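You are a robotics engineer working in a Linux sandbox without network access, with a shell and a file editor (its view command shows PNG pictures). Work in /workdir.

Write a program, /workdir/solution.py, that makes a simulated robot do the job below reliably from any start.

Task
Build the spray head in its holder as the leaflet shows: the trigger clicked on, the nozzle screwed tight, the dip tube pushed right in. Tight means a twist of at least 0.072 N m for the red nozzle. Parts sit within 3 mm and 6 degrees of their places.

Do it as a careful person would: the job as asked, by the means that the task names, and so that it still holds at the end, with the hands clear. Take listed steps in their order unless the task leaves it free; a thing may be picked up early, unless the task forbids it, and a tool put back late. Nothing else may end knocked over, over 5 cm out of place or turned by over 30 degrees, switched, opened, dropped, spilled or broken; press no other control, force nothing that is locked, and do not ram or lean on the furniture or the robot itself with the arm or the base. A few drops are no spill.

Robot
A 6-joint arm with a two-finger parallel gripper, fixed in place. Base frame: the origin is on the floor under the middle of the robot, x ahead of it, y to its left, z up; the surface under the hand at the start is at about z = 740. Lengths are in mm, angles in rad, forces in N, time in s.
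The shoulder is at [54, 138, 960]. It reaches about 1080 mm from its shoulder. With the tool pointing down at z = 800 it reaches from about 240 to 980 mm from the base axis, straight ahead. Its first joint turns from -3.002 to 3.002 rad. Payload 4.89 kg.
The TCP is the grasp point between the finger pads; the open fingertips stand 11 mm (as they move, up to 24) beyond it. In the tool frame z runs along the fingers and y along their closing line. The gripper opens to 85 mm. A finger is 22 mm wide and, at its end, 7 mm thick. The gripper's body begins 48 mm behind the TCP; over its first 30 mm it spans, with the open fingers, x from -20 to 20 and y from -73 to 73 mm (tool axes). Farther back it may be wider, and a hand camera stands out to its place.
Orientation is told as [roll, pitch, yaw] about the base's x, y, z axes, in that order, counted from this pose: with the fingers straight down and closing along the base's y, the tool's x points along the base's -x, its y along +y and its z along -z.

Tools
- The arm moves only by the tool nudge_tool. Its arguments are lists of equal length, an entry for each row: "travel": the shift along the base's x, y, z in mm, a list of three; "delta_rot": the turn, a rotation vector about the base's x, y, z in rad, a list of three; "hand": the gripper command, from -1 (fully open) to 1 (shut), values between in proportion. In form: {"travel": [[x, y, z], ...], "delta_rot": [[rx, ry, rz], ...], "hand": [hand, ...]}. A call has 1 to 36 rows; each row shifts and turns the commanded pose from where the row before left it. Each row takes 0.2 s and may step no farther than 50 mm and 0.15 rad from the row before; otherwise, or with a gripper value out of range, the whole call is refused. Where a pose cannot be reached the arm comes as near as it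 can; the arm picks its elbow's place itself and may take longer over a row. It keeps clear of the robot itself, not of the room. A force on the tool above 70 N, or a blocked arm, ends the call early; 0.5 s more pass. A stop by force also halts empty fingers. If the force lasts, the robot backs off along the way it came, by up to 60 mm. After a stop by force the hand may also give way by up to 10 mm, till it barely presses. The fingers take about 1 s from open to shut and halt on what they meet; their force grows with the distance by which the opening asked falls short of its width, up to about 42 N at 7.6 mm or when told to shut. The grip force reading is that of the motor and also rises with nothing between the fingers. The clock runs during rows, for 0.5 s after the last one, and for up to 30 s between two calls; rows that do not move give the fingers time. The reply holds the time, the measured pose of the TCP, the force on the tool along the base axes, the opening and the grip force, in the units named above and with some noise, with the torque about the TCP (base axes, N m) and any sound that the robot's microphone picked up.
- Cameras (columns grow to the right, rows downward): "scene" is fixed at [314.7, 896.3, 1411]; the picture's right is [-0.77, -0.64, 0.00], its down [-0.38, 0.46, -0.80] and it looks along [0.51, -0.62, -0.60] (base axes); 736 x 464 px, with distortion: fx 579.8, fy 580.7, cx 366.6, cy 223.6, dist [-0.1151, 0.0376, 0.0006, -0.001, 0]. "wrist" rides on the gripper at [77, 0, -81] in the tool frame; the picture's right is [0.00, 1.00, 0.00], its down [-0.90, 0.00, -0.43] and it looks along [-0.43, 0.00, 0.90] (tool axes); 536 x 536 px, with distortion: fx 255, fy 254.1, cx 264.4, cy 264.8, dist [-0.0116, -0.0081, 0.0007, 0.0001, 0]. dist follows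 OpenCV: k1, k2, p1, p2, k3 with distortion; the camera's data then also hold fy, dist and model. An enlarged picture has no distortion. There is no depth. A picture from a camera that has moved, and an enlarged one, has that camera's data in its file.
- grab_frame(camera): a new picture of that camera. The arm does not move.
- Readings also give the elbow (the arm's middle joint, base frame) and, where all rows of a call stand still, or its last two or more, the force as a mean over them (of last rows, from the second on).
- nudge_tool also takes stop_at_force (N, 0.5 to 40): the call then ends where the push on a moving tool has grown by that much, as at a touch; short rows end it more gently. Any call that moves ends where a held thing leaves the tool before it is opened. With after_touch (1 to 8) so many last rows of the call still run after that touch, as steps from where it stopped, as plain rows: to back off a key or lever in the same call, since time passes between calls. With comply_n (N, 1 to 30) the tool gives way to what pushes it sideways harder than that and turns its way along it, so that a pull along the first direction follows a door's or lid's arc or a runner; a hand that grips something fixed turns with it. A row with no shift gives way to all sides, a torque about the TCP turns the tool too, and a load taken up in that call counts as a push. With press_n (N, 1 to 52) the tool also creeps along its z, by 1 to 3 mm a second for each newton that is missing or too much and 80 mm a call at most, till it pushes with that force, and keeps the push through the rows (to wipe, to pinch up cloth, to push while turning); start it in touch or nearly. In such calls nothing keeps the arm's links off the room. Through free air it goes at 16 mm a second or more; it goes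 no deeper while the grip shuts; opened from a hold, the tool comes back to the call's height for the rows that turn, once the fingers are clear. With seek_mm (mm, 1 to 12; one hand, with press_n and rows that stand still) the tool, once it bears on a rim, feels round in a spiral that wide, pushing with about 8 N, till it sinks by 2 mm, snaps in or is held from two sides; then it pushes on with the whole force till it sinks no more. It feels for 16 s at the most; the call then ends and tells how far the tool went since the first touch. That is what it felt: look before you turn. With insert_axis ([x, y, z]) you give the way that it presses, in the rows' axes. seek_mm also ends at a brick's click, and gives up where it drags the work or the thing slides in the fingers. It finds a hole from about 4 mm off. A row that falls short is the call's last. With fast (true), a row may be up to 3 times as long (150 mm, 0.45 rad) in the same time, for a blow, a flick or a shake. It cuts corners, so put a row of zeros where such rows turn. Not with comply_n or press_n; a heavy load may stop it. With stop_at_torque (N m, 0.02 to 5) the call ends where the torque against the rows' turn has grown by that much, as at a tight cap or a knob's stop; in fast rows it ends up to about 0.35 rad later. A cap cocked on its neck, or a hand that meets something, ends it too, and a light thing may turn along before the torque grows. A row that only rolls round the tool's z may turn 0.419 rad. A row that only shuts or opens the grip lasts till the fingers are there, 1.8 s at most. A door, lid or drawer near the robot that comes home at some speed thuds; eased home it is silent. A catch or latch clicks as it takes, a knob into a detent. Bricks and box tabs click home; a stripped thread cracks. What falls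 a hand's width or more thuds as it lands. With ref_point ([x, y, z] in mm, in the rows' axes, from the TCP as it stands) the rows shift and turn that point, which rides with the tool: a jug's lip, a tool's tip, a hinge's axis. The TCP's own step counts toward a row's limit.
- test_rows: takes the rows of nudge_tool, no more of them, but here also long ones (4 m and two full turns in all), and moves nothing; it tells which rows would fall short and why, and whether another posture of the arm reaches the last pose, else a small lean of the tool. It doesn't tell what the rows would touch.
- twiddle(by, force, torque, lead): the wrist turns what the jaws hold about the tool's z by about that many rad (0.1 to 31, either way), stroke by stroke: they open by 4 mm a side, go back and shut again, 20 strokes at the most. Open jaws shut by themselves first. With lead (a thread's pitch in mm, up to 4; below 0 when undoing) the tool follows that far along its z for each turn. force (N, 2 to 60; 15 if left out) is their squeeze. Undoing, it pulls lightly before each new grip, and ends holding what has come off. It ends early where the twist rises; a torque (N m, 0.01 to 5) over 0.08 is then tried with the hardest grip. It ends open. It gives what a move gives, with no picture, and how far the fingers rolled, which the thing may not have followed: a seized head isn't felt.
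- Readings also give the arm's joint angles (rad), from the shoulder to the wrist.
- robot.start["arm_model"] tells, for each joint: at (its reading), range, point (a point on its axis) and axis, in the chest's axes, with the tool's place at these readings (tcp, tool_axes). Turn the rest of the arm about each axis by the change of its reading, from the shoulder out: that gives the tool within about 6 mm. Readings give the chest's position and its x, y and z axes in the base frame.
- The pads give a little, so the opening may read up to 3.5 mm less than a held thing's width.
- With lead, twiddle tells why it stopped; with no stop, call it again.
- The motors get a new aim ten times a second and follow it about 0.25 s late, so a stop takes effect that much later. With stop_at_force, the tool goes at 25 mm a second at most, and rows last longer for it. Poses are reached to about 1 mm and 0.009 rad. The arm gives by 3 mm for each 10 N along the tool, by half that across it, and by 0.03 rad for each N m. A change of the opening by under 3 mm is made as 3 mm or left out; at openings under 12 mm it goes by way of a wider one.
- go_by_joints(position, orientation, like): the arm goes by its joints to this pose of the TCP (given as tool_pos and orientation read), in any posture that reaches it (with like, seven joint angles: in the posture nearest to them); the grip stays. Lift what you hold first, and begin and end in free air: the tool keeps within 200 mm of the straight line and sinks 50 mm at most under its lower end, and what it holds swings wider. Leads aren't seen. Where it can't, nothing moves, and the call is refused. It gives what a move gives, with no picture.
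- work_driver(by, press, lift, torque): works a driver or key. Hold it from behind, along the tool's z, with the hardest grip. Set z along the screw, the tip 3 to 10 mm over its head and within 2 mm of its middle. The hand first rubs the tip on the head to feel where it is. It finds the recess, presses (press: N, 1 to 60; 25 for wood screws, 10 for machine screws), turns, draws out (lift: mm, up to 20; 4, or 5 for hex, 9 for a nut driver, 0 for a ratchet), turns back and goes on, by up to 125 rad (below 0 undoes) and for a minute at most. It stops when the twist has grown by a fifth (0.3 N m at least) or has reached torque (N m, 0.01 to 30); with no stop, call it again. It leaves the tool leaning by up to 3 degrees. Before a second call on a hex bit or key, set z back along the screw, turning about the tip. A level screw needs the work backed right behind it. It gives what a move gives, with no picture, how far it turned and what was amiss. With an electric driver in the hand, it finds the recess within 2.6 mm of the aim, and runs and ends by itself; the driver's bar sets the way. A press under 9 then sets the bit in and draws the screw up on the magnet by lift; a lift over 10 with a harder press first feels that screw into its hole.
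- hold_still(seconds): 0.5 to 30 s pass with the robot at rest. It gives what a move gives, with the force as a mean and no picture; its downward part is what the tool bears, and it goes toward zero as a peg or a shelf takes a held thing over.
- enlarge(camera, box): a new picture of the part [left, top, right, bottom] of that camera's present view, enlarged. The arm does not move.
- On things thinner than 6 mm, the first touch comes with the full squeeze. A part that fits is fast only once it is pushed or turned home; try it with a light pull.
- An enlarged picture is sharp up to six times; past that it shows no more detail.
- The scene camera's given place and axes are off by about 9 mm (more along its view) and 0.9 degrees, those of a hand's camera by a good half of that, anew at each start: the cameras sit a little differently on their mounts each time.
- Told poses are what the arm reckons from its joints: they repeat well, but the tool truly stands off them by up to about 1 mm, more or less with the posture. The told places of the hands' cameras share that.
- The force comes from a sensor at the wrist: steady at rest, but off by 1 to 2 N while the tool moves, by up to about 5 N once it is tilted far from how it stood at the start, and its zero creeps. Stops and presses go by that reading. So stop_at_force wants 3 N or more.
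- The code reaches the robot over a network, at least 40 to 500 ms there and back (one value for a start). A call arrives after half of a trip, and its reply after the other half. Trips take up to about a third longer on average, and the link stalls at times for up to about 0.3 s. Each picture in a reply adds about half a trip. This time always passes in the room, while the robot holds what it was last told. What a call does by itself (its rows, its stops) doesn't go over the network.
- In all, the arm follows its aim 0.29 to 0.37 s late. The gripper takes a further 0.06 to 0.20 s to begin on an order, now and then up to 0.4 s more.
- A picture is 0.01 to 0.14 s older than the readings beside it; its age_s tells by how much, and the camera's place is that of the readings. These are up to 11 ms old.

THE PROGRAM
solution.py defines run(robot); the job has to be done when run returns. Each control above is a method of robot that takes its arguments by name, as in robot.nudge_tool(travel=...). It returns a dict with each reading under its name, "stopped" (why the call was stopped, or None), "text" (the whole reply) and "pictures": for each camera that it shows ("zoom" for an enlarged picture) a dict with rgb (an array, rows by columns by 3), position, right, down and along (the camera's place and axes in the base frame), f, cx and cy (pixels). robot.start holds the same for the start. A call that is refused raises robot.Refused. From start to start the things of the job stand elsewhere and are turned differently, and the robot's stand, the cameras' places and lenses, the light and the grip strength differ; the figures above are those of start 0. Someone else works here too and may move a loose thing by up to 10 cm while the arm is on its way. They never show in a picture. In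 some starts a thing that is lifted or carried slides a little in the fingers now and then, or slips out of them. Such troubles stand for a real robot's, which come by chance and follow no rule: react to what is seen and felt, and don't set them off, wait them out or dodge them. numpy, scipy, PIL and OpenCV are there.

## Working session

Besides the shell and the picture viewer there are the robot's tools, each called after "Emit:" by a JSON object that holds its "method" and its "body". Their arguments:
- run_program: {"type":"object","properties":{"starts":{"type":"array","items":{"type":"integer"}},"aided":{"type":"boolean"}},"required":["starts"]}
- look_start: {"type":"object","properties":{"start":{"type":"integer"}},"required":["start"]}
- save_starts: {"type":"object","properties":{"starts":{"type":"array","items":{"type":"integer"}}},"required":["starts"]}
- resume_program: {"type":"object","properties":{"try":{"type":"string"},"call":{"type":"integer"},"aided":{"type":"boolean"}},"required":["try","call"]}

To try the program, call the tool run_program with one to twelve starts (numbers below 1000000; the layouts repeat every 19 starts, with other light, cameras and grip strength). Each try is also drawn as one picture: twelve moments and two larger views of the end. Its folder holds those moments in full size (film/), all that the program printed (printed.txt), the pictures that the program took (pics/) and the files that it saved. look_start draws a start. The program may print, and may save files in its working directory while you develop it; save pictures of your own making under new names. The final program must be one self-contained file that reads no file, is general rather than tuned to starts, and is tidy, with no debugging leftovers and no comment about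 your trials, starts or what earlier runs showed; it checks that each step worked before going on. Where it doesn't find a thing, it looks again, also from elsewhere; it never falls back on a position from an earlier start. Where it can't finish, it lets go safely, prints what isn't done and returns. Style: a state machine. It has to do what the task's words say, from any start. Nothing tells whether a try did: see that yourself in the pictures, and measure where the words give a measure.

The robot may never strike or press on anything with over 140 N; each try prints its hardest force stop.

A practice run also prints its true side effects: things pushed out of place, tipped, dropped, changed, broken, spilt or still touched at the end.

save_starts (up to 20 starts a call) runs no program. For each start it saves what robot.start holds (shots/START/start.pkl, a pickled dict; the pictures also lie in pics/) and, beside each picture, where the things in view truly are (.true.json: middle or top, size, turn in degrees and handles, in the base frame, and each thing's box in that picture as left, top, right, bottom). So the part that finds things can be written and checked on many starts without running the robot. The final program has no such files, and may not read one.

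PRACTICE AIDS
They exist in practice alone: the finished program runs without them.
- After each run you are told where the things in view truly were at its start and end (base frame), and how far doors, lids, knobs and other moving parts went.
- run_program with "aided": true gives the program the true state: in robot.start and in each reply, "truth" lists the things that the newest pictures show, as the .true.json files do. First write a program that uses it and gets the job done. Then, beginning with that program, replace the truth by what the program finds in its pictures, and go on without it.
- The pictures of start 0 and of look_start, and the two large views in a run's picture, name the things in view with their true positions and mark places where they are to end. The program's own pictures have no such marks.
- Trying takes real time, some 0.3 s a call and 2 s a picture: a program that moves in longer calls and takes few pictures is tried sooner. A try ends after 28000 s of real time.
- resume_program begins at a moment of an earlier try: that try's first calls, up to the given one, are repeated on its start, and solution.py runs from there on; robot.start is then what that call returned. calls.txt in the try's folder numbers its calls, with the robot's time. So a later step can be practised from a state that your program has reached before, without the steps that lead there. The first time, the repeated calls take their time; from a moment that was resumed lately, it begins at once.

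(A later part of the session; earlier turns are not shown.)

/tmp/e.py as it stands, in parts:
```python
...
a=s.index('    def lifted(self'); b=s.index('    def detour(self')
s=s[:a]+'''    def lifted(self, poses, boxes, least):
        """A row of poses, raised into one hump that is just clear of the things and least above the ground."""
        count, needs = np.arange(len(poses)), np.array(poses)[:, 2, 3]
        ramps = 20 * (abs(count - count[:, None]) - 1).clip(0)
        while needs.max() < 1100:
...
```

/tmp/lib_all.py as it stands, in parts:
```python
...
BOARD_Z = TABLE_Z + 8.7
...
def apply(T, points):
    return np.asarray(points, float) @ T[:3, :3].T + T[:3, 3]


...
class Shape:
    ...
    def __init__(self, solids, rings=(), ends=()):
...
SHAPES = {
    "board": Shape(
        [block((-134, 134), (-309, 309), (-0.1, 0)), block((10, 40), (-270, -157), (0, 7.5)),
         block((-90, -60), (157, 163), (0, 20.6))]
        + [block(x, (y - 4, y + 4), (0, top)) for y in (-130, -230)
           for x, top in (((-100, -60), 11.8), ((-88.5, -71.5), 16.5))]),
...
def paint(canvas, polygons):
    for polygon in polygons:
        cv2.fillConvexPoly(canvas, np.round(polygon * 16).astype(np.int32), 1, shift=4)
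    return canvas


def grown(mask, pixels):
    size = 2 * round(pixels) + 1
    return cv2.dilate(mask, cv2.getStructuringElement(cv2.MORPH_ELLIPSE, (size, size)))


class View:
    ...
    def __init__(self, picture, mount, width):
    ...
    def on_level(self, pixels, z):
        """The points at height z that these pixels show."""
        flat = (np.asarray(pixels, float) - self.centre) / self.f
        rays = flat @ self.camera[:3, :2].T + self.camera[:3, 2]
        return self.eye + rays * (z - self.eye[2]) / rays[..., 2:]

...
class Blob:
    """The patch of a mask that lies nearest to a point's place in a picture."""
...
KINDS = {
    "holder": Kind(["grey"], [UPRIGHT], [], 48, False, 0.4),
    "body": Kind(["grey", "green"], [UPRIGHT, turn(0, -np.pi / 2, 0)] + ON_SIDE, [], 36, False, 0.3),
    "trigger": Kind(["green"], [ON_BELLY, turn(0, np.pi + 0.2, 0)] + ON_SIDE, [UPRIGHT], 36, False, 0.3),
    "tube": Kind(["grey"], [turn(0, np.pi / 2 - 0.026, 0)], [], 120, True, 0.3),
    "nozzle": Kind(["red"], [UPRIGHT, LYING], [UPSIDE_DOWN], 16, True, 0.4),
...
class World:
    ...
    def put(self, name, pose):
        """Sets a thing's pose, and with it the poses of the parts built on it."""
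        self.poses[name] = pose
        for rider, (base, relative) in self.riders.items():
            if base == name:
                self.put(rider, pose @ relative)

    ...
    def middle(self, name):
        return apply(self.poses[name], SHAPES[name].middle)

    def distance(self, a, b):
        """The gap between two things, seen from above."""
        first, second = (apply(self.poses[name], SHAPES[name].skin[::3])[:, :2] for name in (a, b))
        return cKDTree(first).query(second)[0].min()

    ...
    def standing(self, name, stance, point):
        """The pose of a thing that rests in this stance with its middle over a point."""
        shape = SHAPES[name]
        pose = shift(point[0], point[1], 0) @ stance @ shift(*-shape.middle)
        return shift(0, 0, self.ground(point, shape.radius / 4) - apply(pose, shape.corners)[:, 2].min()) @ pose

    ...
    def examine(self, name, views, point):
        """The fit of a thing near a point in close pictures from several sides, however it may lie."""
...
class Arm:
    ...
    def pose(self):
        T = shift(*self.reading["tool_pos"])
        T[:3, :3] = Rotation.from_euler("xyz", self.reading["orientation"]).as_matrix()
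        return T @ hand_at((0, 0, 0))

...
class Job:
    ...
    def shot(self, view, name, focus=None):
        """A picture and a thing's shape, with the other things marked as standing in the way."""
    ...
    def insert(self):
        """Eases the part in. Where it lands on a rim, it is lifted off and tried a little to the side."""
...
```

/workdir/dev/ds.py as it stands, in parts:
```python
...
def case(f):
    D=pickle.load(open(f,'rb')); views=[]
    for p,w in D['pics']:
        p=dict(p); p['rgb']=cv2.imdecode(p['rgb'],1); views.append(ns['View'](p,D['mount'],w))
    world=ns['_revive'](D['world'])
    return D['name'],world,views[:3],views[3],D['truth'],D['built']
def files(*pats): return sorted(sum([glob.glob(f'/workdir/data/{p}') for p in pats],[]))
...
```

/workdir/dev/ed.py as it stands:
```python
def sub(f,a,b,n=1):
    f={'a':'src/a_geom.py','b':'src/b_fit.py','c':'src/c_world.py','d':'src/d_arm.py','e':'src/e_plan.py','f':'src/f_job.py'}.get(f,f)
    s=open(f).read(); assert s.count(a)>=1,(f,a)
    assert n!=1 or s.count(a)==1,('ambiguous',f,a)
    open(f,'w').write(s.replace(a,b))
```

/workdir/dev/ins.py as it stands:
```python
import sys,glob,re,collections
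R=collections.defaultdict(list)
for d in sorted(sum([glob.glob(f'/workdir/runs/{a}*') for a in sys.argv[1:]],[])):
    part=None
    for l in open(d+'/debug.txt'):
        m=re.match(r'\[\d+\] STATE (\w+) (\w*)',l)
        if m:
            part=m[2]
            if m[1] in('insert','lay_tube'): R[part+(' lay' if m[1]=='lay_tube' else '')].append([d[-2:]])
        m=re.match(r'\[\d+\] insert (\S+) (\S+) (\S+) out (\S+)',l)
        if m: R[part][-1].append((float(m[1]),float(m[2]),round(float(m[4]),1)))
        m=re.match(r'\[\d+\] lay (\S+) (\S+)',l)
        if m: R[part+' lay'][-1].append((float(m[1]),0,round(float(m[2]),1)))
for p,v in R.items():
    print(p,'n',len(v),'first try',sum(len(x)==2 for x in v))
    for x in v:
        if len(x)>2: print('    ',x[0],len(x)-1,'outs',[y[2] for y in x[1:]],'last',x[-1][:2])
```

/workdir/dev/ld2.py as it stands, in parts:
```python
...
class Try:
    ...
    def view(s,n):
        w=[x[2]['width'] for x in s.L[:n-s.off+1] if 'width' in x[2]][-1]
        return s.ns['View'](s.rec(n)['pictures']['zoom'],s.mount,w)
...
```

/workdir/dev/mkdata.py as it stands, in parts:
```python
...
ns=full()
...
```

```bash
cd /workdir; python3 dev/rep.py 028; python3 dev/ins.py 028; python3 dev/slips.py 028
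```

```text
== 028_start78 layout 2 calls 382 t 840 | put_downs ['tube'] | ['done: the spray head is built']
     [68] setback: the spring has moved
     [120] setback: the part has left the fingers
     [285] setback: the part has left the fingers
     [305] setback: the part has left the fingers
     off: body[-1 1 0] spring[0 0 0] piston[-1 1 0] trigger[-1 0 0] pin[-1 1 0] nozzle[-1 0 0] tube[0 0 0]
== 028_start79 layout 3 calls 453 t 999 | put_downs ['spring', 'pin', 'pin', 'nozzle'] | ['done: the spray head is built']
     [89] setback: the spring has moved
     [111] setback: the part has left the fingers
     [248]   TEXT heard: thud
     [248] setback: the part has left the fingers
     [262] setback: the pin is not in its place
     off: body[-1 1 0] spring[-1 1 0] piston[-1 1 0] trigger[0 1 0] pin[-1 1 0] nozzle[-1 1 0] tube[0 0 0]
== 028_start80 layout 4 calls 313 t 747 | put_downs ['tube'] | ['done: the spray head is built']
     off: body[-1 0 0] spring[-1 0 0] piston[-1 0 0] trigger[-1 0 0] pin[-1 0 0] nozzle[-1 1 0] tube[0 0 0]
== 028_start81 layout 5 calls 445 t 916 | put_downs ['spring', 'pin', 'nozzle', 'tube'] | ['done: the spray head is built']
     off: body[0 0 0] spring[0 1 0] piston[-1 0 0] trigger[0 0 0] pin[ 0 -1 0] nozzle[-1 0 0] tube[0 1 0]
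== 028_start82 layout 6 calls 296 t 609 | put_downs [] | ['done: the spray head is built']
     off: body[0 0 0] spring[-1 1 0] piston[0 0 0] trigger[0 0 0] pin[1 0 0] nozzle[1 0 0] tube[ 1 -1 0]
== 028_start85 layout 9 calls 396 t 881 | put_downs ['spring', 'spring'] | ['done: the spray head is built']
     [101] setback: the part has left the fingers
     [349] setback: the part has left the fingers
     off: body[-1 0 0] spring[0 1 0] piston[-1 0 0] trigger[0 1 0] pin[0 1 0] nozzle[0 0 0] tube[0 1 0]
== 028_start86 layout 10 calls 341 t 745 | put_downs ['spring', 'nozzle'] | ['done: the spray head is built']
     off: body[-1 1 0] spring[1 2 0] piston[-1 0 0] trigger[-1 0 0] pin[-1 1 0] nozzle[-1 1 0] tube[0 0 0]
== 028_start87 layout 11 calls 327 t 667 | put_downs ['nozzle', 'nozzle'] | ['done: the spray head is built']
     off: body[-1 0 0] spring[-2 0 0] piston[0 0 0] trigger[0 1 0] pin[-1 0 0] nozzle[-1 0 0] tube[0 1 0]
== 028_start88 layout 12 calls 394 t 905 | put_downs ['nozzle', 'nozzle', 'tube'] | ['done: the spray head is built']
     [92] setback: the spring has moved
     off: body[-1 0 0] spring[ 0 -2 0] piston[-1 0 0] trigger[0 0 0] pin[-2 0 0] nozzle[0 0 0] tube[0 1 0]
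== 028_start89 layout 13 calls 294 t 610 | put_downs [] | ['done: the spray head is built']
     off: body[0 0 0] spring[0 1 0] piston[0 0 0] trigger[0 0 0] pin[0 0 0] nozzle[0 0 0] tube[1 1 0]
== 028_start90 layout 14 calls 395 t 815 | put_downs ['body', 'spring', 'piston', 'piston'] | ['done: the spray head is built']
     [120] setback: the spring has moved
     off: body[ 0 -1 0] spring[-2 -2 0] piston[-1 -1 0] trigger[-1 -1 0] pin[-1 -1 0] nozzle[-1 -1 0] tube[0 0 0]
== 028_start91 layout 15 calls 677 t 1284 | put_downs ['body', 'body', 'body', 'body', 'tube', 'tube'] | ['done: the spray head is built']
     [41] setback: the body is not held as planned
     [50] setback: the part has left the fingers
     [58] setback: the body is not where it was
     [95] setback: what looked like the body is something else
     [117] setback: what looked like the body is something else
     [139] setback: what looked like the body is something else
     [164] setback: the body has moved
     [232] setback: the part has left the fingers
     [241] setback: the body is not held as planned
     [566] setback: the tube is not held as planned
     [576] setback: the part has left the fingers
     off: body[0 1 0] spring[1 0 0] piston[0 0 0] trigger[0 1 0] pin[0 1 0] nozzle[0 1 0] tube[1 0 0]
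body n 12 first try 6
     79 2 outs [8.6, 0.4] last (0.8, 0.0)
     80 2 outs [10.3, 0.9] last (0.8, 0.0)
     81 4 outs [11.1, 6.4, 6.6, 0.5] last (1.6, 0.0)
     85 4 outs [10.3, 9.2, 10.8, 0.8] last (1.6, 0.0)
     88 5 outs [6.5, 6.9, 6.6, 7.2, 1.6] last (-1.6, 0.0)
     91 4 outs [11.4, 9.6, 11.6, 1.3] last (1.6, 0.0)
spring n 12 first try 12
piston n 12 first try 11
     86 3 outs [8.6, 8.7, -1.0] last (0.0, -0.7)
trigger n 12 first try 6
     79 3 outs [11.5, 25.2, 1.1] last (0.0, -0.7)
     81 3 outs [11.4, 25.2, 0.9] last (0.0, -0.7)
     82 3 outs [11.0, 25.2, 0.7] last (0.0, -0.7)
     85 3 outs [11.2, 25.4, 1.1] last (0.0, -0.7)
     89 3 outs [11.4, 11.5, 0.9] last (0.0, -0.7)
     91 3 outs [12.1, 26.3, 0.9] last (0.0, -0.7)
pin n 12 first try 12
nozzle n 12 first try 12
tube lay n 12 first try 11
     88 2 outs [1.2, 1.0] last (0.8, 0)
tube n 12 first try 11
     91 9 outs [13.7, 25.0, 27.9, 28.6, 28.7, 29.6, 14.4, 28.0, 3.1] last (-1.8, -0.4)
028_start78 120 piston row 8 / 20 tcp [796. 264. 853.] v [-49.  36.  35.] end [813.0, 251.0, 761.0] tilt 0 dist 21
028_start78 285 tube row 16 / 28 tcp [686. 291. 854.] v [ 59. 154.  34.] end [650.0, 252.0, 754.0] tilt 97 dist 53
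028_start78 305 tube row 18 / 27 tcp [701. 339. 879.] v [ 25.  62. 100.] end [678.0, 341.0, 754.0] tilt 138 dist 24
028_start79 111 spring row 36 / 36 tcp [491. 316. 816.] v [-51.   0.  -1.] end [514.0, 346.0, 756.0] tilt 0 dist 38
028_start79 248 pin row 14 / 15 tcp [594. 393. 919.] v [0. 0. 0.] end [667.0, 466.0, 753.0] tilt 90 dist 103
028_start85 101 spring row 20 / 20 tcp [632. 121. 795.] v [  0.   0. -52.] end [631.0, 127.0, 755.0] tilt 90 dist 6
028_start85 349 tube row 24 / 36 tcp [649. 226. 855.] v [23. 45. 10.] end [612.0, 200.0, 754.0] tilt 18 dist 45
028_start91 50 body row 7 / 12 tcp [624. 198. 861.] v [0. 0. 0.] end [758.0, 265.0, 784.0] tilt 113 dist 149
028_start91 232 body row 13 / 28 tcp [616. 280. 849.] v [12. 73. 11.] end [654.0, 256.0, 836.0] tilt 1 dist 45
028_start91 576 tube row 19 / 21 tcp [655. 539. 785.] v [  0.   0. -15.] end [638.0, 535.0, 754.0] tilt 63 dist 18
```

```bash
cd /workdir && awk '/STATE find spring/{exit} {print}' runs/028_start91/debug.txt | cut -c1-220 | tail -n +8
```

```text
[17]   scan nozzle ['0.86+0.81@[740. 108.]', '0.85+0.67@[739. 108.]', '0.75+0.59@[741. 107.]', '0.74+0.59@[742. 107.]'] TRUE [738.0, 107.0, 760.0] yaw 74.0 tilt 0
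[17]   scan piston ['0.93+0.89@[724. 232.]', '0.91+0.89@[725. 232.]', '0.90+0.85@[724. 231.]', '0.87+0.84@[724. 231.]', '0.73+0.58@[726. 227.]'] TRUE [723.0, 231.0, 761.0] yaw -24.0 tilt 0
[17]   scan pin ['0.61+0.85@[492. 302.]'] TRUE [491.0, 301.0, 759.0] yaw 6.0 tilt 0
[17]   scan spring ['0.66+0.86@[510. 106.]', '0.66+0.82@[510. 106.]', '0.56+0.89@[507. 107.]', '0.52+0.81@[422. 741.]', '0.52+0.79@[422. 741.]'] TRUE [505.0, 106.0, 756.0] yaw -100.0 tilt 0
[17] survey {'board': array([620., 355., 759.]), 'leaflet': array([911., 302., 873.]), 'holder': array([641., 355., 772.]), 'body': array([717., 502., 785.]), 'trigger': array([550., 558., 758.]), 'tube': array([476., 20
[17] STATE find body t=23 cpu=28
[24] study holder [] 0.894 [639.91 354.25 748.7 ] x->-90.7 z[-0. -0.  1.] middle [639.91 354.25 771.6 ] TRUE [638.0, 353.0, 772.0] yaw -91.0 tilt 0
[31]   examine ['0.43(0.86/1.0/1)', '0.43(0.86/1.0/1)', '-1.50(0.33/-0.9/-14)', '-0.69(0.36/1.0/-6)', '-1.20(0.35/0.2/-11)', '0.43(0.86/1.0/1)', '0.43(0.86/1.0/1)']
[31] study body [] 0.864 [741.27 498.8  748.7 ] x->172.9 z[-0.  0.  1.] middle [716.46 501.89 784.7 ] TRUE [715.0, 501.0, 785.0] yaw 173.0 tilt 0
[31] STATE plan body t=66 cpu=38
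[31] plan True 11 6.703 33 [744.25 498.43 792.24] x->172.9 z[ 0. -0. -1.] 6.449 [-3.   -0.   43.54] x->0.0 z[ 0. -0. -1.]
[31] STATE pick body t=66 cpu=38
[34] confirm body False 0.66 [ 0.32 -0.5  -0.  ] 0.005
[34] line up [ 0.32 -0.48 -0.  ] [0. 0. 0.]
[38] gripped 24.1 of 24 short 0.0 standoff 63 [-0.6 -0.8  0.5] [0.13, -0.07, -0.02]
[39]   stopped: stopped in row 6: the force on the tool changed by as much as was asked; the commanded pose now lies on the row's line, as far along as the tool got
[40] STATE carry body t=89 cpu=38
[41] in hand body 0.24 [-0.83  0.31 -0.  ] [-0.01  0.    0.01]
[41] in hand body 0.31 [-2.13  0.53 -3.35] [-0.02  0.12  0.  ]
[41] setback: the body is not held as planned
[41] STATE recover body t=89 cpu=39
[42] STATE find body t=94 cpu=39
[49] study holder [] 0.895 [640.08 354.28 748.7 ] x->-90.7 z[-0. -0.  1.] middle [640.08 354.28 771.6 ] TRUE [638.0, 353.0, 772.0] yaw -91.0 tilt 0
[49] STATE replan body t=103 cpu=43
[49] STATE put_down body t=103 cpu=43
[50]   stopped: stopped in row 7: the held thing left the tool; the commanded pose is now the measured one
[50] setback: the part has left the fingers
[50] STATE recover body t=108 cpu=43
[51] STATE find body t=112 cpu=43
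[54]   scan body [] TRUE [758.0, 265.0, 784.0] yaw 5.0 tilt 113
[56]   scan body [] TRUE [758.0, 265.0, 784.0] yaw 5.0 tilt 113
[58]   scan body [] TRUE [758.0, 265.0, 784.0] yaw 5.0 tilt 113
[58] setback: the body is not where it was
[58] STATE recover body t=121 cpu=44
[59] STATE find body t=122 cpu=44
[59] STATE survey body t=122 cpu=44
[71]   scan body ['0.52+0.32@[734. 262.]', '0.52+0.36@[770. 265.]', '0.51+0.42@[757. 258.]', '0.50+0.43@[761. 269.]', '0.46+0.37@[750. 240.]'] TRUE [758.0, 265.0, 784.0] yaw 5.0 tilt 113
[71] survey {'board': array([620., 355., 759.]), 'leaflet': array([913., 301., 873.]), 'holder': array([640., 354., 772.]), 'trigger': array([550., 558., 758.]), 'tube': array([476., 206., 750.]), 'nozzle': array([740., 
[71] STATE find body t=138 cpu=50
[73]   scan body ['0.53+0.51@[732. 263.]', '0.40+0.64@[774. 270.]'] TRUE [758.0, 265.0, 784.0] yaw 5.0 tilt 113
[80]   examine ['0.19(0.73/-0.4/1)', '-0.47(0.28/0.8/-2)', '-0.52(0.30/0.8/-3)', '-0.37(0.31/0.8/1)', '-1.42(0.26/0.3/-11)', '-1.70(0.29/0.1/-13)', '-1.23(0.30/0.1/-8)']
[80] study body ['piston'] 0.73 [717.22 262.45 775.46] x->4.6 z[ 0.924  0.078 -0.375] middle [759.82 266.01 785.16] TRUE [758.0, 265.0, 784.0] yaw 5.0 tilt 113
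[80] STATE plan body t=152 cpu=56
[80] STATE shove body t=152 cpu=70
[80] shove [699.93 249.96 773.52] x->-165.0 z[ 0.  0. -1.] [728.81 257.7  773.52] x->-165.0 z[ 0.  0. -1.]
[85] STATE find body t=198 cpu=85
[88]   scan body ['0.45+0.45@[754. 265.]', '0.33+0.64@[799. 283.]', '0.33+0.67@[798. 282.]'] TRUE [782.0, 277.0, 781.0] yaw -1.0 tilt 106
[95]   examine ['-0.26(0.39/-0.1/-1)', '-0.40(0.34/1.0/-0)', '-1.16(0.26/-0.3/-8)', '-1.64(0.30/0.0/-13)', '-1.11(0.28/-0.3/-7)', '-0.71(0.27/0.1/-1)', '-0.77(0.24/0.1/-1)']
[95] study body ['piston'] 0.387 [744.6  262.8  763.24] x->-18.8 z[ 0.881  0.451 -0.141] middle [781.07 277.43 782.64] TRUE [782.0, 277.0, 781.0] yaw -1.0 tilt 106
[95] setback: what looked like the body is something else
[95] STATE recover body t=210 cpu=91
[96] STATE find body t=216 cpu=91
[96] STATE survey body t=216 cpu=91
[108]   scan body ['0.40+0.48@[788. 280.]', '0.31+0.43@[776. 290.]', '0.32+0.44@[790. 255.]', '0.52+0.39@[753. 270.]', '0.40+0.41@[760. 284.]'] TRUE [782.0, 277.0, 781.0] yaw -1.0 tilt 106
[108] survey {'board': array([621., 355., 759.]), 'leaflet': array([912., 302., 873.]), 'holder': array([640., 354., 772.]), 'trigger': array([550., 558., 758.]), 'tube': array([476., 206., 750.]), 'nozzle': array([740.,
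[108] STATE find body t=232 cpu=98
[110]   scan body ['0.32+0.50@[796. 277.]', '0.49+0.46@[753. 270.]'] TRUE [782.0, 277.0, 781.0] yaw -1.0 tilt 106
[117]   examine ['-0.25(0.40/-0.2/0)', '-0.89(0.35/0.0/-7)', '-0.63(0.33/0.2/-4)', '-0.55(0.30/1.0/-3)', '-0.47(0.29/0.9/-2)', '-0.80(0.32/-0.0/3)', '-0.84(0.33/-0.1/3)']
[117] study body ['piston'] 0.401 [744.3  264.57 766.03] x->20.5 z[ 0.893  0.398 -0.208] middle [781.34 280.74 782.98] TRUE [782.0, 277.0, 781.0] yaw -1.0 tilt 106
[117] setback: what looked like the body is something else
[117] STATE recover body t=248 cpu=105
[118] STATE find body t=257 cpu=105
[118] STATE survey body t=257 cpu=105
[130]   scan body ['0.41+0.39@[767. 286.]', '0.37+0.38@[768. 287.]', '0.36+0.36@[765. 287.]', '0.35+0.44@[770. 287.]', '0.33+0.36@[777. 284.]'] TRUE [782.0, 277.0, 781.0] yaw -1.0 tilt 106
[130] survey {'board': array([620., 355., 759.]), 'leaflet': array([913., 302., 873.]), 'holder': array([640., 354., 772.]), 'trigger': array([550., 558., 758.]), 'tube': array([476., 206., 750.]), 'nozzle': array([740.,
[130] STATE find body t=273 cpu=111
[132]   scan body ['0.31+0.52@[776. 279.]', '0.39+0.48@[753. 267.]', '0.33+0.57@[792. 278.]', '0.33+0.49@[799. 265.]'] TRUE [782.0, 277.0, 781.0] yaw -1.0 tilt 106
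[139]   examine ['-0.82(0.33/-0.1/-6)', '-0.54(0.25/1.0/-1)', '-1.11(0.27/-0.1/-9)', '-1.34(0.25/-0.3/-9)', '-1.06(0.28/0.9/-7)', '-1.13(0.25/-0.1/-4)', '-0.93(0.25/-0.1/-2)']
[139] study body ['piston'] 0.254 [757.16 270.09 748.7 ] x->27.3 z[0. 0. 1.] middle [779.39 281.54 784.7 ] TRUE [782.0, 277.0, 781.0] yaw -1.0 tilt 106
[139] setback: what looked like the body is something else
[139] STATE recover body t=288 cpu=118
[140] STATE find body t=295 cpu=118
[140] STATE survey body t=295 cpu=118
[152]   scan body ['0.37+0.40@[758. 291.]', '0.48+0.37@[753. 267.]', '0.41+0.40@[791. 259.]', '0.40+0.35@[781. 266.]', '0.35+0.39@[751. 263.]'] TRUE [782.0, 277.0, 781.0] yaw -1.0 tilt 106
[152] survey {'board': array([620., 355., 759.]), 'leaflet': array([915., 302., 873.]), 'holder': array([640., 354., 772.]), 'trigger': array([550., 558., 758.]), 'tube': array([476., 206., 750.]), 'nozzle': array([740.,
[152] STATE find body t=312 cpu=124
[154]   scan body ['0.46+0.56@[753. 268.]', '0.32+0.50@[801. 275.]'] TRUE [782.0, 277.0, 781.0] yaw -1.0 tilt 106
[161]   examine ['-0.17(0.50/-0.2/1)', '-0.42(0.30/1.0/2)', '-0.40(0.31/1.0/1)', '-1.28(0.30/-0.3/-10)', '-0.64(0.29/-0.2/-3)', '-0.70(0.25/-0.0/1)', '-0.75(0.25/0.0/-2)']
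[161] study body ['piston'] 0.502 [745.19 263.69 765.96] x->2.5 z[ 0.887  0.409 -0.216] middle [782.92 278.65 782.49] TRUE [782.0, 277.0, 781.0] yaw -1.0 tilt 106
[161] STATE plan body t=326 cpu=131
[161] plan False 5 5.221 33 [751.64 265.31 778.71] x->-159.4 z[ 0.45   0.277 -0.849] 7.391 [544.94 186.35 776.62] x->150.0 z[ 0.602 -0.348 -0.718]
[161] STATE pick body t=326 cpu=136
[164] confirm body False 0.38 [ 2.6 -0.   0. ] -0.007
[164] setback: the body has moved
[164] STATE recover body t=340 cpu=136
[166] STATE find body t=347 cpu=136
[176]   examine ['-0.02(0.77/-0.3/1)', '-0.45(0.38/1.0/2)', '-1.58(0.32/-0.4/-12)', '-1.22(0.29/-0.2/-8)', '-0.41(0.50/-0.3/-0)', '-0.02(0.77/-0.3/1)', '-0.76(0.34/-0.1/-3)']
[176] study body ['piston'] 0.768 [745.11 263.25 767.13] x->-1.5 z[ 0.874  0.41  -0.261] middle [783.8  277.84 781.66] TRUE [782.0, 277.0, 781.0] yaw -1.0 tilt 106
[176] STATE plan body t=357 cpu=141
[176] plan False 5 5.342 33 [752.3  264.64 779.5 ] x->-160.7 z[ 0.4    0.291 -0.869] 7.396 [544.94 186.35 776.62] x->150.0 z[ 0.602 -0.348 -0.718]
[176] STATE pick body t=357 cpu=144
[179] confirm body False 0.8 [ 0.06 -0.44  0.  ] 0.008
[179] line up [ 0.18 -0.55  0.  ] [-0.    0.    0.01]
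[183] gripped 24.1 of 24 short 0.0 standoff 55 [-1.5 -2.1 -0.3] [0.21, -0.16, -0.04]
[184] STATE put_down body t=379 cpu=144
[187]   stopped: stopped in row 10: the force on the tool changed by as much as was asked; the commanded pose now lies on the row's line, as far along as the tool got
[189] put down [-0.49  0.23  1.97]
[191] STATE find body t=397 cpu=145
[199]   examine ['0.25(0.80/0.0/1)', '-1.21(0.31/-0.5/-11)', '-0.98(0.31/1.0/-8)', '-0.44(0.30/1.0/6)', '-0.49(0.32/1.0/-3)', '0.25(0.80/0.0/1)', '0.25(0.80/0.0/1)']
[199] study body [] 0.796 [541.75 189.92 762.7 ] x->-170.6 z[ 0.864 -0.504  0.   ] middle [572.85 171.78 787.7 ] TRUE [571.0, 171.0, 788.0] yaw -30.0 tilt 90
[199] STATE plan body t=409 cpu=150
[199] plan False 7 4.463 33 [573.49 171.41 776.26] x->149.8 z[-0.614  0.358 -0.703] 10.982 [582.89 164.44 785.44] x->150.0 z[ 0.609 -0.352 -0.711]
[199] STATE pick body t=409 cpu=152
[202] confirm body False 0.71 [-0.1  -0.78 -0.  ] 0.003
[202] line up [ 0.03 -0.56  0.  ] [-0. -0.  0.]
[206] gripped 24.1 of 24 short 0.0 standoff 55 [ 0.5 -0.1 -0.1] [0.04, 0.11, 0.06]
[207] STATE put_down body t=432 cpu=152
[210]   stopped: stopped in row 9: the force on the tool changed by as much as was asked; the commanded pose now lies on the row's line, as far along as the tool got
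[212] put down [-0.19  0.09  2.19]
[214] STATE find body t=449 cpu=152
[217]   scan nozzle [] TRUE [738.0, 107.0, 760.0] yaw 74.0 tilt 0
[222]   examine ['0.37(0.85/1.0/1)', '-0.09(0.44/1.0/-2)', '0.37(0.84/1.0/1)', '-0.09(0.47/1.0/-2)', '-1.73(0.31/-0.9/-17)', '0.37(0.85/1.0/1)', '0.37(0.84/1.0/1)']
[222] study body [] 0.85 [595.6  158.75 748.7 ] x->150.1 z[-0. -0.  1.] middle [573.93 171.21 784.7 ] TRUE [572.0, 170.0, 785.0] yaw 150.0 tilt 0
[222] STATE plan body t=461 cpu=158
[222] plan True 11 6.718 33 [598.2  157.25 792.24] x->150.1 z[ 0.  0. -1.] 6.449 [-3.    0.   43.54] x->0.0 z[ 0. -0. -1.]
[222] STATE pick body t=461 cpu=158
[225] confirm body False 0.71 [-0.15 -0.51 -0.  ] -0.002
[225] line up [-0.15 -0.52 -0.  ] [ 0.  0. -0.]
[229] gripped 24.1 of 24 short 0.0 standoff 63 [-0.4 -0.3  0.1] [0.07, -0.03, -0.01]
[230] STATE carry body t=482 cpu=159
[231] in hand body 0.6 [ 0.49 -0.24 -0.  ] [-0. -0.  0.]
[231] in hand body 0.88 [ 1.05 -0.3  -1.54] [-0.01 -0.01 -0.  ]
[232]   stopped: stopped in row 13: the held thing left the tool; the commanded pose is now the measured one
[232] setback: the part has left the fingers
[232] STATE recover body t=485 cpu=159
[233] STATE find body t=489 cpu=159
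[240] study holder [] 0.896 [639.94 354.25 748.7 ] x->-90.6 z[-0. -0.  1.] middle [639.94 354.25 771.6 ] TRUE [638.0, 353.0, 772.0] yaw -91.0 tilt 0
[240] STATE replan body t=497 cpu=163
[240] STATE carry body t=497 cpu=163
[241] in hand body 0.21 [-0.75  0.47 -0.  ] [-0.01 -0.   -0.02]
[241] in hand body 0.32 [0.02 0.67 5.95] [-0.    0.12 -0.04]
[241] setback: the body is not held as planned
[241] STATE recover body t=497 cpu=163
[242] STATE find body t=502 cpu=163
[249] study holder [] 0.869 [640.04 354.12 748.7 ] x->-90.6 z[-0. -0.  1.] middle [640.04 354.12 771.6 ] TRUE [638.0, 353.0, 772.0] yaw -91.0 tilt 0
[249] STATE replan body t=510 cpu=166
[249] STATE put_down body t=510 cpu=167
[251]   stopped: stopped in row 4: the force on the tool changed by as much as was asked; the commanded pose now lies on the row's line, as far along as the tool got
[253]   stopped: stopped in row 3: the force on the tool changed by as much as was asked; the commanded pose now lies on the row's line, as far along as the tool got
[255] put down [ 0.33 -0.07 47.76]
[257] STATE find body t=525 cpu=167
[265]   examine ['0.39(0.84/1.0/1)', '-0.55(0.35/1.0/-5)', '-1.42(0.35/-0.9/-14)', '-1.21(0.33/-0.9/-11)', '-0.51(0.36/1.0/-4)', '0.39(0.84/1.0/1)', '0.39(0.84/1.0/1)']
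[265] study body [] 0.84 [595.34 170.3  748.7 ] x->179.9 z[-0. -0.  1.] middle [570.34 170.33 784.7 ] TRUE [569.0, 170.0, 785.0] yaw 180.0 tilt 0
[265] STATE plan body t=534 cpu=173
[265] plan True 11 6.966 33 [598.34 170.29 792.24] x->179.9 z[ 0.  0. -1.] 6.448 [-3.   -0.   43.54] x->0.0 z[ 0. -0. -1.]
[265] STATE pick body t=534 cpu=173
[268] confirm body False 0.74 [-0.1 -0.2 -0. ] 0.0
[268] line up [-0.1 -0.2 -0. ] [0. 0. 0.]
[272] gripped 24.1 of 24 short 0.0 standoff 63 [-0.1 -1.1 -0.5] [0.17, 0.04, -0.01]
[273] STATE carry body t=555 cpu=173
[274] in hand body 0.64 [ 0.63 -0.07 -0.  ] [ 0.01 -0.    0.01]
[274] in hand body 0.9 [ 1.06 -0.14 -1.17] [ 0.   -0.01 -0.  ]
[277] in hand body 0.92 [ 0.05 -0.01  0.  ] [-0.  0. -0.]
[277] in hand body 0.91 [ 0.05 -0.02 -0.01] [-0.  0. -0.]
[278] confirm holder False 0.73 [-0.79  0.99 -0.  ] -0.002
[278] line up [-0.63  1.04 -0.  ] [-0. -0. -0.]
[280] in hand body 0.92 [-0.    0.01  0.  ] [ 0. -0.  0.]
[280] in hand body 0.9 [ 0.01 -0.02 -0.01] [-0.  0. -0.]
[281] confirm holder False 0.75 [ 0.16  0.11 -0.  ] 0.0
[281] line up [0.12 0.1  0.  ] [0. 0. 0.]
[282] STATE insert body t=568 cpu=175
[284]   stopped: stopped in row 12: the force on the tool changed by as much as was asked; the commanded pose now lies on the row's line, as far along as the tool got
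[286] insert 0 0 13.721 out 11.392 [-0.4 -1.   0.6]
[288] in hand body 0.92 [ 0.01 -0.01  0.  ] [-0.  0. -0.]
[288] in hand body 0.9 [-0.   -0.02  0.01] [-0.  0. -0.]
[290]   stopped: stopped in row 8: the force on the tool changed by as much as was asked; the commanded pose now lies on the row's line, as far along as the tool got
[292] insert 0.8 0 12.1 out 9.621 [-0.3 -1.6 -0.2]
[294] in hand body 0.93 [-0.01 -0.01  0.  ] [-0.  0.  0.]
[294] in hand body 0.91 [-0.03 -0.01  0.03] [0. 0. 0.]
[296]   stopped: stopped in row 7: the force on the tool changed by as much as was asked; the commanded pose now lies on the row's line, as far along as the tool got
[298] insert -0.8 0 14.1 out 11.592 [-0.6 -0.5  0.2]
[300] in hand body 0.9 [ 0.02  0.01 -0.  ] [-0. -0. -0.]
[300] in hand body 0.89 [ 0.02 -0.   -0.01] [-0.  0. -0.]
[302]   stopped: stopped in row 16: the force on the tool changed by as much as was asked; the commanded pose now lies on the row's line, as far along as the tool got
[304] insert 1.6 0 3.9 out 1.277 [-0.1 -0.2  1.7]
[304] STATE release body t=595 cpu=177
[306] STATE inspect body t=600 cpu=177
[313] base 0.827 [ 0.67 -0.64 -0.  ] 0.001
[313] AFTER body 0.844 0.735 [ 0.01 -0.15] [1.44] 0.007 False TRUE [640.0, 406.0, 809.0] yaw -91.0 tilt 0 TRUE [640.0, 406.0, 809.0] yaw -91.0 tilt 0
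```

```bash
cd /workdir && python3 dev/lg.py 028_start91 36 54 body 2>&1 | cut -c1-260; ls runs/028_start91/ | head -30; cat dev/lg.py
```

```text
36 rows 1 [0. 0. 0.] h0.23  -> [744.8, 498.4, 855.1] [0.1, -0.5, 0.8] w 33.1   body[715.0, 501.0, 785.0] y173.0 t0
37 rows 23 [  0.   0. -63.] h0.23 F -> [744.7, 498.4, 792.8] [-0.6, -0.5, 0.5] w 33.1   body[715.0, 501.0, 785.0] y173.0 t0
38 rows 1 [0. 0. 0.] h1.00  -> [744.7, 498.3, 793.0] [-0.6, -0.8, 0.5] w 24.1   body[715.0, 502.0, 785.0] y173.0 t0
39 rows 6 [ 0.  0. 25.] h1.00 F -> [744.7, 498.9, 819.7] [-0.5, 0.2, 3.7] w 14.8  stopped in row 6: the force on the tool chang body[715.0, 499.0, 785.0] y-178.0 t0
40 rows 1 [0.  0.  1.3] h1.00  -> [744.7, 498.9, 819.7] [-0.3, 0.0, 1.4] w 14.8   body[715.0, 499.0, 785.0] y-178.0 t0
41 enlarge  body[715.0, 499.0, 785.0] y-178.0 t0
42 rows 21 [ 0.  0. 80.] h1.00 F -> [744.6, 498.8, 899.4] [0.3, -0.1, -0.4] w 14.8   body[718.0, 498.0, 857.0] y-176.0 t3
43 rows 9 [ -33.7 -113.9   17.1] h1.00  -> [710.9, 384.6, 916.4] [-0.4, 0.2, -0.9] w 14.8   body[689.0, 371.0, 874.0] y-147.0 t3
44 enlarge  body[689.0, 371.0, 874.0] y-147.0 t3
45 enlarge  body[689.0, 371.0, 874.0] y-147.0 t3
46 rows 8 [-101.4   60.3  -29.6] h1.00  -> [609.4, 445.1, 886.8] [-0.6, -0.8, 0.1] w 14.8   body[587.0, 431.0, 845.0] y-147.0 t3
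47 enlarge  body[587.0, 431.0, 844.0] y-147.0 t3
48 rows 10 [  73.7 -175.3    0.3] h1.00  -> [683.5, 269.5, 886.9] [-0.3, -0.2, 0.6] w 14.8   body[661.0, 256.0, 845.0] y-147.0 t3
49 enlarge  body[661.0, 256.0, 845.0] y-147.0 t3
50 rows 12 [-82.3 -99.1 -42.5] h1.00  -> [624.2, 198.5, 861.1] [0.7, -0.3, -0.8] w 0.0  stopped in row 7: the held thing left the too body[758.0, 265.0, 784.0] y5.0 t113
51 rows 13 [ 0.   0.  47.6] h1.00 F -> [623.8, 198.6, 909.2] [-0.3, -0.3, -0.3] w 0.0   body[758.0, 265.0, 784.0] y5.0 t113
52 rows 6 [23.1 32.7  9.4] h1.00  -> [647.1, 231.5, 918.1] [0.3, 0.1, 0.3] w 0.0   body[758.0, 265.0, 784.0] y5.0 t113
53 rows 1 [0. 0. 0.] h-1.00  -> [647.1, 231.5, 918.1] [0.2, 0.2, 0.4] w 85.0   body[758.0, 265.0, 784.0] y5.0 t113
54 enlarge  body[758.0, 265.0, 784.0] y5.0 t113
calls.txt
debug.txt
film
film.png
log.pkl
ov001_24_holder.jpg
ov002_31_body.jpg
ov003_34_confirmbody.jpg
ov004_41_handbody.jpg
ov005_49_holder.jpg
ov006_80_body.jpg
ov007_95_body.jpg
ov008_117_body.jpg
ov009_139_body.jpg
ov010_161_body.jpg
ov011_164_confirmbody.jpg
ov012_176_body.jpg
ov013_179_confirmbody.jpg
ov014_199_body.jpg
ov015_202_confirmbody.jpg
ov016_222_body.jpg
ov017_225_confirmbody.jpg
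ov018_231_handbody.jpg
ov019_240_holder.jpg
ov020_241_handbody.jpg
ov021_249_holder.jpg
ov022_265_body.jpg
ov023_268_confirmbody.jpg
ov024_274_handbody.jpg
ov025_277_handbody.jpg
#!/usr/bin/env python3
"""lg.py RUN a b [name...]: the calls a..b"""
import sys,pickle,glob,numpy as np
np.set_printoptions(precision=1,suppress=True,linewidth=200)
d=glob.glob(f'/workdir/runs/{sys.argv[1]}')[0]
L=pickle.load(open(d+'/log.pkl','rb')); off=min(pickle.load(open(d+'/states.pkl','rb')))
for n in range(int(sys.argv[2]),int(sys.argv[3])+1):
    if n-off>=len(L): break
    name,k,r=L[n-off]
    tr=[f"{t['name'].split()[-1]}{t['centre']} y{t['yaw']} t{t['tilt']}" for t in r.get('truth') or [] if t['name'].split()[-1] in sys.argv[4:]]
    if name=='nudge_tool': print(n,'rows',len(k['travel']),np.sum(k['travel'],0),'h%.2f'%k['hand'][0],'F' if 'stop_at_force' in k else '','->',r['tool_pos'],r['wrist_force'],'w',r['width'],r.get('heard') or '',(r['stopped'] or '')[:45],*tr)
    else: print(n,name,r.get('width',''),*tr)
```

View /workdir/runs/028_start91/ov007_95_body.jpg

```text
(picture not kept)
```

```bash
cd /workdir && cat dev/mkdata.py dev/ds.py dev/t_carve.py; ls data | wc -l
```

```text
#!/usr/bin/env python3
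"""mkdata.py RUNGLOB...: saves the study triples to data/"""
import sys,re,glob,pickle,os,cv2,numpy as np
sys.path.insert(0,'/workdir/dev')
from ld2 import *
ns=full()
for d in sorted(sum([glob.glob(f'/workdir/runs/{a}') for a in sys.argv[1:]],[])):
    if not os.path.exists(d+'/states.pkl'): continue
    T=Try(ns,os.path.basename(d))
    txt=open(d+('/debug.txt' if os.path.exists(d+'/debug.txt') else '/printed.txt')).read()
    for m in re.finditer(r'\[(\d+)\] study (\w+) \[(.*?)\]',txt):
        n,name,close=int(m[1]),m[2],bool(m[3])
        en=[k for k in range(T.off+1,n+1) if T.L[k-T.off][0]=='enlarge'][-(6 if close else 4):]
        ks=[en[1],en[2],en[4 if close else 3]]
        s=max(k for k in T.S if k<en[0]); job=T.job(s)
        pics=[]
        for k in ks+[en[0]]:
            p=dict(T.rec(k)['pictures']['zoom']); p['rgb']=cv2.imencode('.png',np.asarray(p['rgb']))[1]
            pics.append((p,[x[2]['width'] for x in T.L[:k-T.off+1] if 'width' in x[2]][-1]))
        pickle.dump(dict(name=name,pics=pics,mount=job.arm.mount,world=ns['_plainify'](job.world),truth=T.truth(n,name),built=job.built),open(f'/workdir/data/{name}_{os.path.basename(d).replace("_start","s")}_{n}.pkl','wb'))
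import sys,glob,pickle,os,cv2,numpy as np
sys.path.insert(0,'/workdir/dev')
from ld2 import *
ns=full()
def case(f):
    D=pickle.load(open(f,'rb')); views=[]
    for p,w in D['pics']:
        p=dict(p); p['rgb']=cv2.imdecode(p['rgb'],1); views.append(ns['View'](p,D['mount'],w))
    world=ns['_revive'](D['world'])
    return D['name'],world,views[:3],views[3],D['truth'],D['built']
def files(*pats): return sorted(sum([glob.glob(f'/workdir/data/{p}') for p in pats],[]))
def sheet(tiles,c,out='/tmp/a.jpg',k=1):
    tiles=list(tiles)
    while len(tiles)%c: tiles.append(np.zeros_like(tiles[0]))
    S=np.vstack([np.hstack(tiles[i:i+c]) for i in range(0,len(tiles),c)])
    cv2.imwrite(out,cv2.resize(S,None,fx=k,fy=k,interpolation=cv2.INTER_AREA),[1,90])
import sys,time; sys.path.insert(0,'/workdir/dev')
from ds import *
globals().update(ns)
tiles=[]
for f in files(*sys.argv[1:]):
    name,w,views,wide,t,b=case(f); shape=SHAPES[name]
    t0=time.time()
    point=views[0].on_level(views[0].size/2,BOARD_Z+shape.radius/2*(name!='tube')+5)
    blobs=[Blob(v,sum(w.masks(v,name)),point) for v in views]
    poses=carve(blobs,shape,point,KINDS[name].is_round)[:5]
    t1=time.time()
    shots=[(v,shape) for v in views]
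    fits=[locate(shots,p,(2,2,3,0.1,0.1,0.1)) for p in poses]
    if shape.ends: fits=[locate(shots, slide(shots, fit.pose, 8), (2, 2, 2, .03,.03, 0.02)) for fit in fits]
    def cost(p): return np.mean([b.misfit(apply(p,shape.landmarks)) for b in blobs])
    n=np.array([sum(len(v.edges(shape,x.pose,450)[0]) for v in views) for x in fits]); n=n/n.mean()
    rate=[(fit.support-0.35)*m-0.7*cost(fit.pose)-w.unlikeliness(name,fit.pose) for fit,m in zip(fits,n)]
    k=int(np.argmax(rate)); p=fits[k].pose
    print(os.path.basename(f)[:-4],k,' '.join(f"{r:.2f}({x.support:.2f}/{cost(x.pose):.2f}/{x.pose[2,2]:.1f})" for r,x in sorted(zip(rate,fits),key=lambda e:-e[0])[:3]),'err',(apply(p,shape.middle)-t['centre']).round(1),'tilt %.0f/%d'%(np.degrees(np.arccos(p[2,2])),t['tilt']),'h%.1f'%w.height(name,p),'%.1f %.1f'%(t1-t0,time.time()-t1))
664
```

```bash
cd /workdir && python3 dev/mkdata.py '028_start91' '028_start78' '028_start79' '028_start85' '027*' && ls data | wc -l && cat > dev/t_exam.py <<'EOF'
import sys,time; sys.path.insert(0,'/workdir/dev')
from ds import *
globals().update(ns)
ns['dbg']=lambda *a:None
odd='-o' in sys.argv
for f in files(*[a for a in sys.argv[1:] if a[0]!='-']):
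    D=pickle.load(open(f,'rb')); t=D['truth']
    if D['name']=='holder' or not t: continue
    if odd and D['name']!='tube' and (t['tilt']<3 or D['name']=='trigger' and t['tilt']==21) : continue
    if odd and D['name']=='tube' and t['centre'][2]<756: continue
    name,w,views,wide,t,b=case(f)
    job=object.__new__(Job); job.world=w; job.built=b; job.held=None
    point=views[0].on_level(views[0].size/2,t['centre'][2])
    if name not in w.poses or norm(w.middle(name)-point)>15: w.put(name,w.standing(name,KINDS[name].stances[0],point))
    point=views[0].on_level(views[0].size/2,w.middle(name)[2])
    t0=time.time()
    fit=w.examine(name,[job.shot(v,name)[0] for v in views],point); t1=time.time()
    err=apply(fit.pose,SHAPES[name].middle)-t['centre']; tilt=np.degrees(np.arccos(fit.pose[2,2].clip(-1,1)))
    print(os.path.basename(f)[:-4],'%.2f'%fit.support,'err %.1f'%norm(err),'tilt %.0f/%d'%(tilt,t['tilt']),'%.1fs'%(t1-t0),flush=True)
EOF
python3 dev/t_exam.py 'body_028s91*'
```

```text
897
body_028s91_117 0.44 err 3.7 tilt 103/106 3.7s
body_028s91_139 0.28 err 6.3 tilt 9/106 3.3s
body_028s91_161 0.52 err 2.6 tilt 102/106 3.3s
body_028s91_176 0.77 err 2.1 tilt 105/106 2.5s
body_028s91_199 0.80 err 2.0 tilt 90/90 2.7s
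body_028s91_222 0.85 err 2.3 tilt 0/0 2.4s
body_028s91_265 0.84 err 1.4 tilt 0/0 2.5s
body_028s91_31 0.86 err 1.7 tilt 0/0 2.4s
body_028s91_80 0.74 err 2.4 tilt 112/113 2.3s
body_028s91_95 0.48 err 3.7 tilt 102/106 2.5s
```

```bash
cd /workdir && (timeout 570 python3 dev/t_exam.py -o '*' > /tmp/exam_old.txt 2>&1; wc -l /tmp/exam_old.txt; awk '{split($6,a,"/"); d=a[1]-a[2]; if ($2<0.6 || $4>3.5 || (d>8||d<-8) && (d+2*a[2]-180>8 || d+2*a[2]-180<-8)) print}' /tmp/exam_old.txt)
```

```text
210 /tmp/exam_old.txt
body_025s60_103 0.82 err 3.8 tilt 91/92 3.3s
body_025s60_90 0.71 err 3.8 tilt 90/92 2.7s
body_028s91_117 0.44 err 3.7 tilt 103/106 2.3s
body_028s91_139 0.28 err 6.3 tilt 9/106 2.1s
body_028s91_161 0.52 err 2.6 tilt 102/106 2.3s
body_028s91_95 0.48 err 3.7 tilt 102/106 2.4s
spring_022s41_266 0.19 err 521.1 tilt 90/90 2.0s
spring_023s41_292 0.64 err 2.3 tilt 102/90 2.3s
spring_023s54_176 0.63 err 2.6 tilt 79/90 1.8s
spring_023s54_447 0.67 err 3.2 tilt 72/90 1.8s
spring_024s41_94 0.64 err 0.9 tilt 172/90 1.7s
spring_025s60_200 0.73 err 3.6 tilt 90/90 2.1s
spring_025s60_239 0.68 err 3.6 tilt 90/90 2.1s
spring_025s60_315 0.80 err 5.1 tilt 178/180 2.1s
spring_027s77_130 0.00 err 910.7 tilt 90/90 3.0s
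spring_027s77_150 0.00 err 890.1 tilt 112/90 3.2s
spring_027s77_170 0.00 err 897.6 tilt 90/90 1.7s
spring_027s77_194 0.19 err 893.2 tilt 153/90 3.3s
spring_027s77_214 0.00 err 899.3 tilt 90/90 3.5s
spring_027s77_234 0.00 err 892.4 tilt 153/90 2.0s
spring_027s77_258 0.23 err 894.6 tilt 148/90 4.1s
spring_027s77_278 0.37 err 873.2 tilt 137/90 3.7s
spring_027s77_302 0.14 err 796.6 tilt 102/90 3.1s
spring_027s77_322 0.27 err 854.6 tilt 102/90 3.4s
spring_027s77_342 0.44 err 870.7 tilt 90/90 3.5s
spring_027s77_362 0.31 err 845.1 tilt 90/90 4.8s
spring_027s77_382 0.32 err 844.5 tilt 90/90 2.3s
```

```bash
cd /workdir && cat > /tmp/e.py <<'EOF'
import sys; sys.path.insert(0,'dev')
from ed import sub
sub('b','''    """The patch of a mask that lies nearest to a point's place in a picture."""
''','''    """The patch of a mask that lies nearest to a point's place in a picture. It may go on into the unsure pixels."""
''')
sub('b','def __init__(self, view, mask, point):','def __init__(self, view, mask, unsure, point):')
sub('b','''        self.outside = np.sqrt(cv2.distanceTransform(1 - solid, cv2.DIST_L2, 3) / self.scale + 1) - 1
''','''        distance = cv2.distanceTransform(1 - solid, cv2.DIST_L2, 3).clip(0, view.size.max()) / self.scale
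        self.outside = np.sqrt(np.where(unsure, distance.clip(0, CAP), distance) + 1) - 1
''')
sub('b','Fit = namedtuple(','import os; CAP = float(os.environ.get("CAP", 0.5))\nFit = namedtuple(')
sub('c','''    def masks(self, view, name):
        """The pixels of a thing's colours that no other known thing accounts for."""
        hues, scale = KINDS[name].hues, view.scale(view.on_level(view.size / 2, BOARD_Z))
''','''    def unsure(self, view, name):
        """The pixels where colour tells nothing about a thing, for they show the fingers or something like it."""
        hues, polygons = KINDS[name].hues, view.outlines(view.fingers, view.hand)
        for other, pose in self.poses.items():
            alike = "grey" in hues or other in KINDS and set(hues) & set(KINDS[other].hues)
            if other == "leaflet" or alike and other not in (name, "holder"):
                polygons += view.outlines(SHAPES[other], pose)[other == "board":]
        return view.covered(polygons, 2)

    def masks(self, view, name):
        """The pixels of a thing's colours that no other known thing accounts for."""
        hues, scale = KINDS[name].hues, view.board_scale
''')
sub('c','''        polygons = view.outlines(view.fingers, view.hand)
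        for other, pose in self.poses.items():
            alike = "grey" in hues or other in KINDS and set(hues) & set(KINDS[other].hues)
            if other == "leaflet" or alike and other not in (name, "holder"):
                polygons += view.outlines(SHAPES[other], pose)[other == "board":]
        free = 1 - grown(paint(np.zeros_like(masks[0]), polygons), 2 * scale)
        masks = [mask * free for mask in masks]
''','''        sure = ~self.unsure(view, name)
        masks = [mask * sure for mask in masks]
''')
sub('c','''            holder = grown(paint(np.zeros_like(grey), view.outlines(SHAPES["holder"], self.poses["holder"])), 2 * scale) > 0
''','''            holder = view.covered(view.outlines(SHAPES["holder"], self.poses["holder"]), 2)
''')
sub('c','''        kind, shape = KINDS[name], SHAPES[name]
        scale = view.scale(view.on_level(view.size / 2, BOARD_Z))
''','''        kind, shape, scale = KINDS[name], SHAPES[name], view.board_scale
''')
sub('c','''        inside = paint(np.zeros(view.size[::-1], np.float32), view.outlines(shape, pose))
''','''        inside = view.covered(view.outlines(shape, pose), 0)
''')
sub('c','Blob(view, sum(self.masks(view, name)), point)','Blob(view, sum(self.masks(view, name)), self.unsure(view, name), point)')
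sub('b','''    def outlines(self, shape, pose):''','''    @property
    def board_scale(self):
        return self.scale(self.on_level(self.size / 2, BOARD_Z))

    def covered(self, polygons, margin):
        """Which pixels lie in these polygons, or within a margin (mm) of them."""
        return grown(paint(np.zeros(self.size[::-1], np.uint8), polygons), margin * self.board_scale) > 0

    def outlines(self, shape, pose):''')
EOF
python3 /tmp/e.py; for c in 0.0 0.5 1.5; do echo CAP $c; CAP=$c python3 dev/t_exam.py -o 'body_028s91*'; done
```

```text
CAP 0.0
body_028s91_117 0.65 err 2.3 tilt 105/106 3.6s
body_028s91_139 0.69 err 2.2 tilt 105/106 2.9s
body_028s91_161 0.38 err 3.4 tilt 108/106 3.2s
body_028s91_176 0.77 err 2.1 tilt 105/106 2.5s
body_028s91_199 0.80 err 2.0 tilt 90/90 4.1s
body_028s91_80 0.73 err 2.4 tilt 112/113 3.3s
body_028s91_95 0.35 err 7.3 tilt 145/106 3.2s
CAP 0.5
body_028s91_117 0.66 err 2.2 tilt 105/106 3.5s
body_028s91_139 0.70 err 2.2 tilt 105/106 3.0s
body_028s91_161 0.38 err 4.5 tilt 111/106 3.5s
body_028s91_176 0.77 err 2.1 tilt 105/106 3.1s
body_028s91_199 0.80 err 2.0 tilt 90/90 3.9s
body_028s91_80 0.72 err 2.4 tilt 112/113 3.9s
body_028s91_95 0.30 err 15.7 tilt 104/106 6.0s
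CAP 1.5
body_028s91_117 0.65 err 2.2 tilt 105/106 4.2s
body_028s91_139 0.69 err 2.2 tilt 105/106 4.0s
body_028s91_161 0.36 err 3.7 tilt 11/106 5.6s
body_028s91_176 0.77 err 2.1 tilt 105/106 4.2s
body_028s91_199 0.80 err 2.0 tilt 90/90 3.9s
body_028s91_80 0.73 err 2.4 tilt 112/113 3.7s
body_028s91_95 0.34 err 4.5 tilt 7/106 4.5s
```

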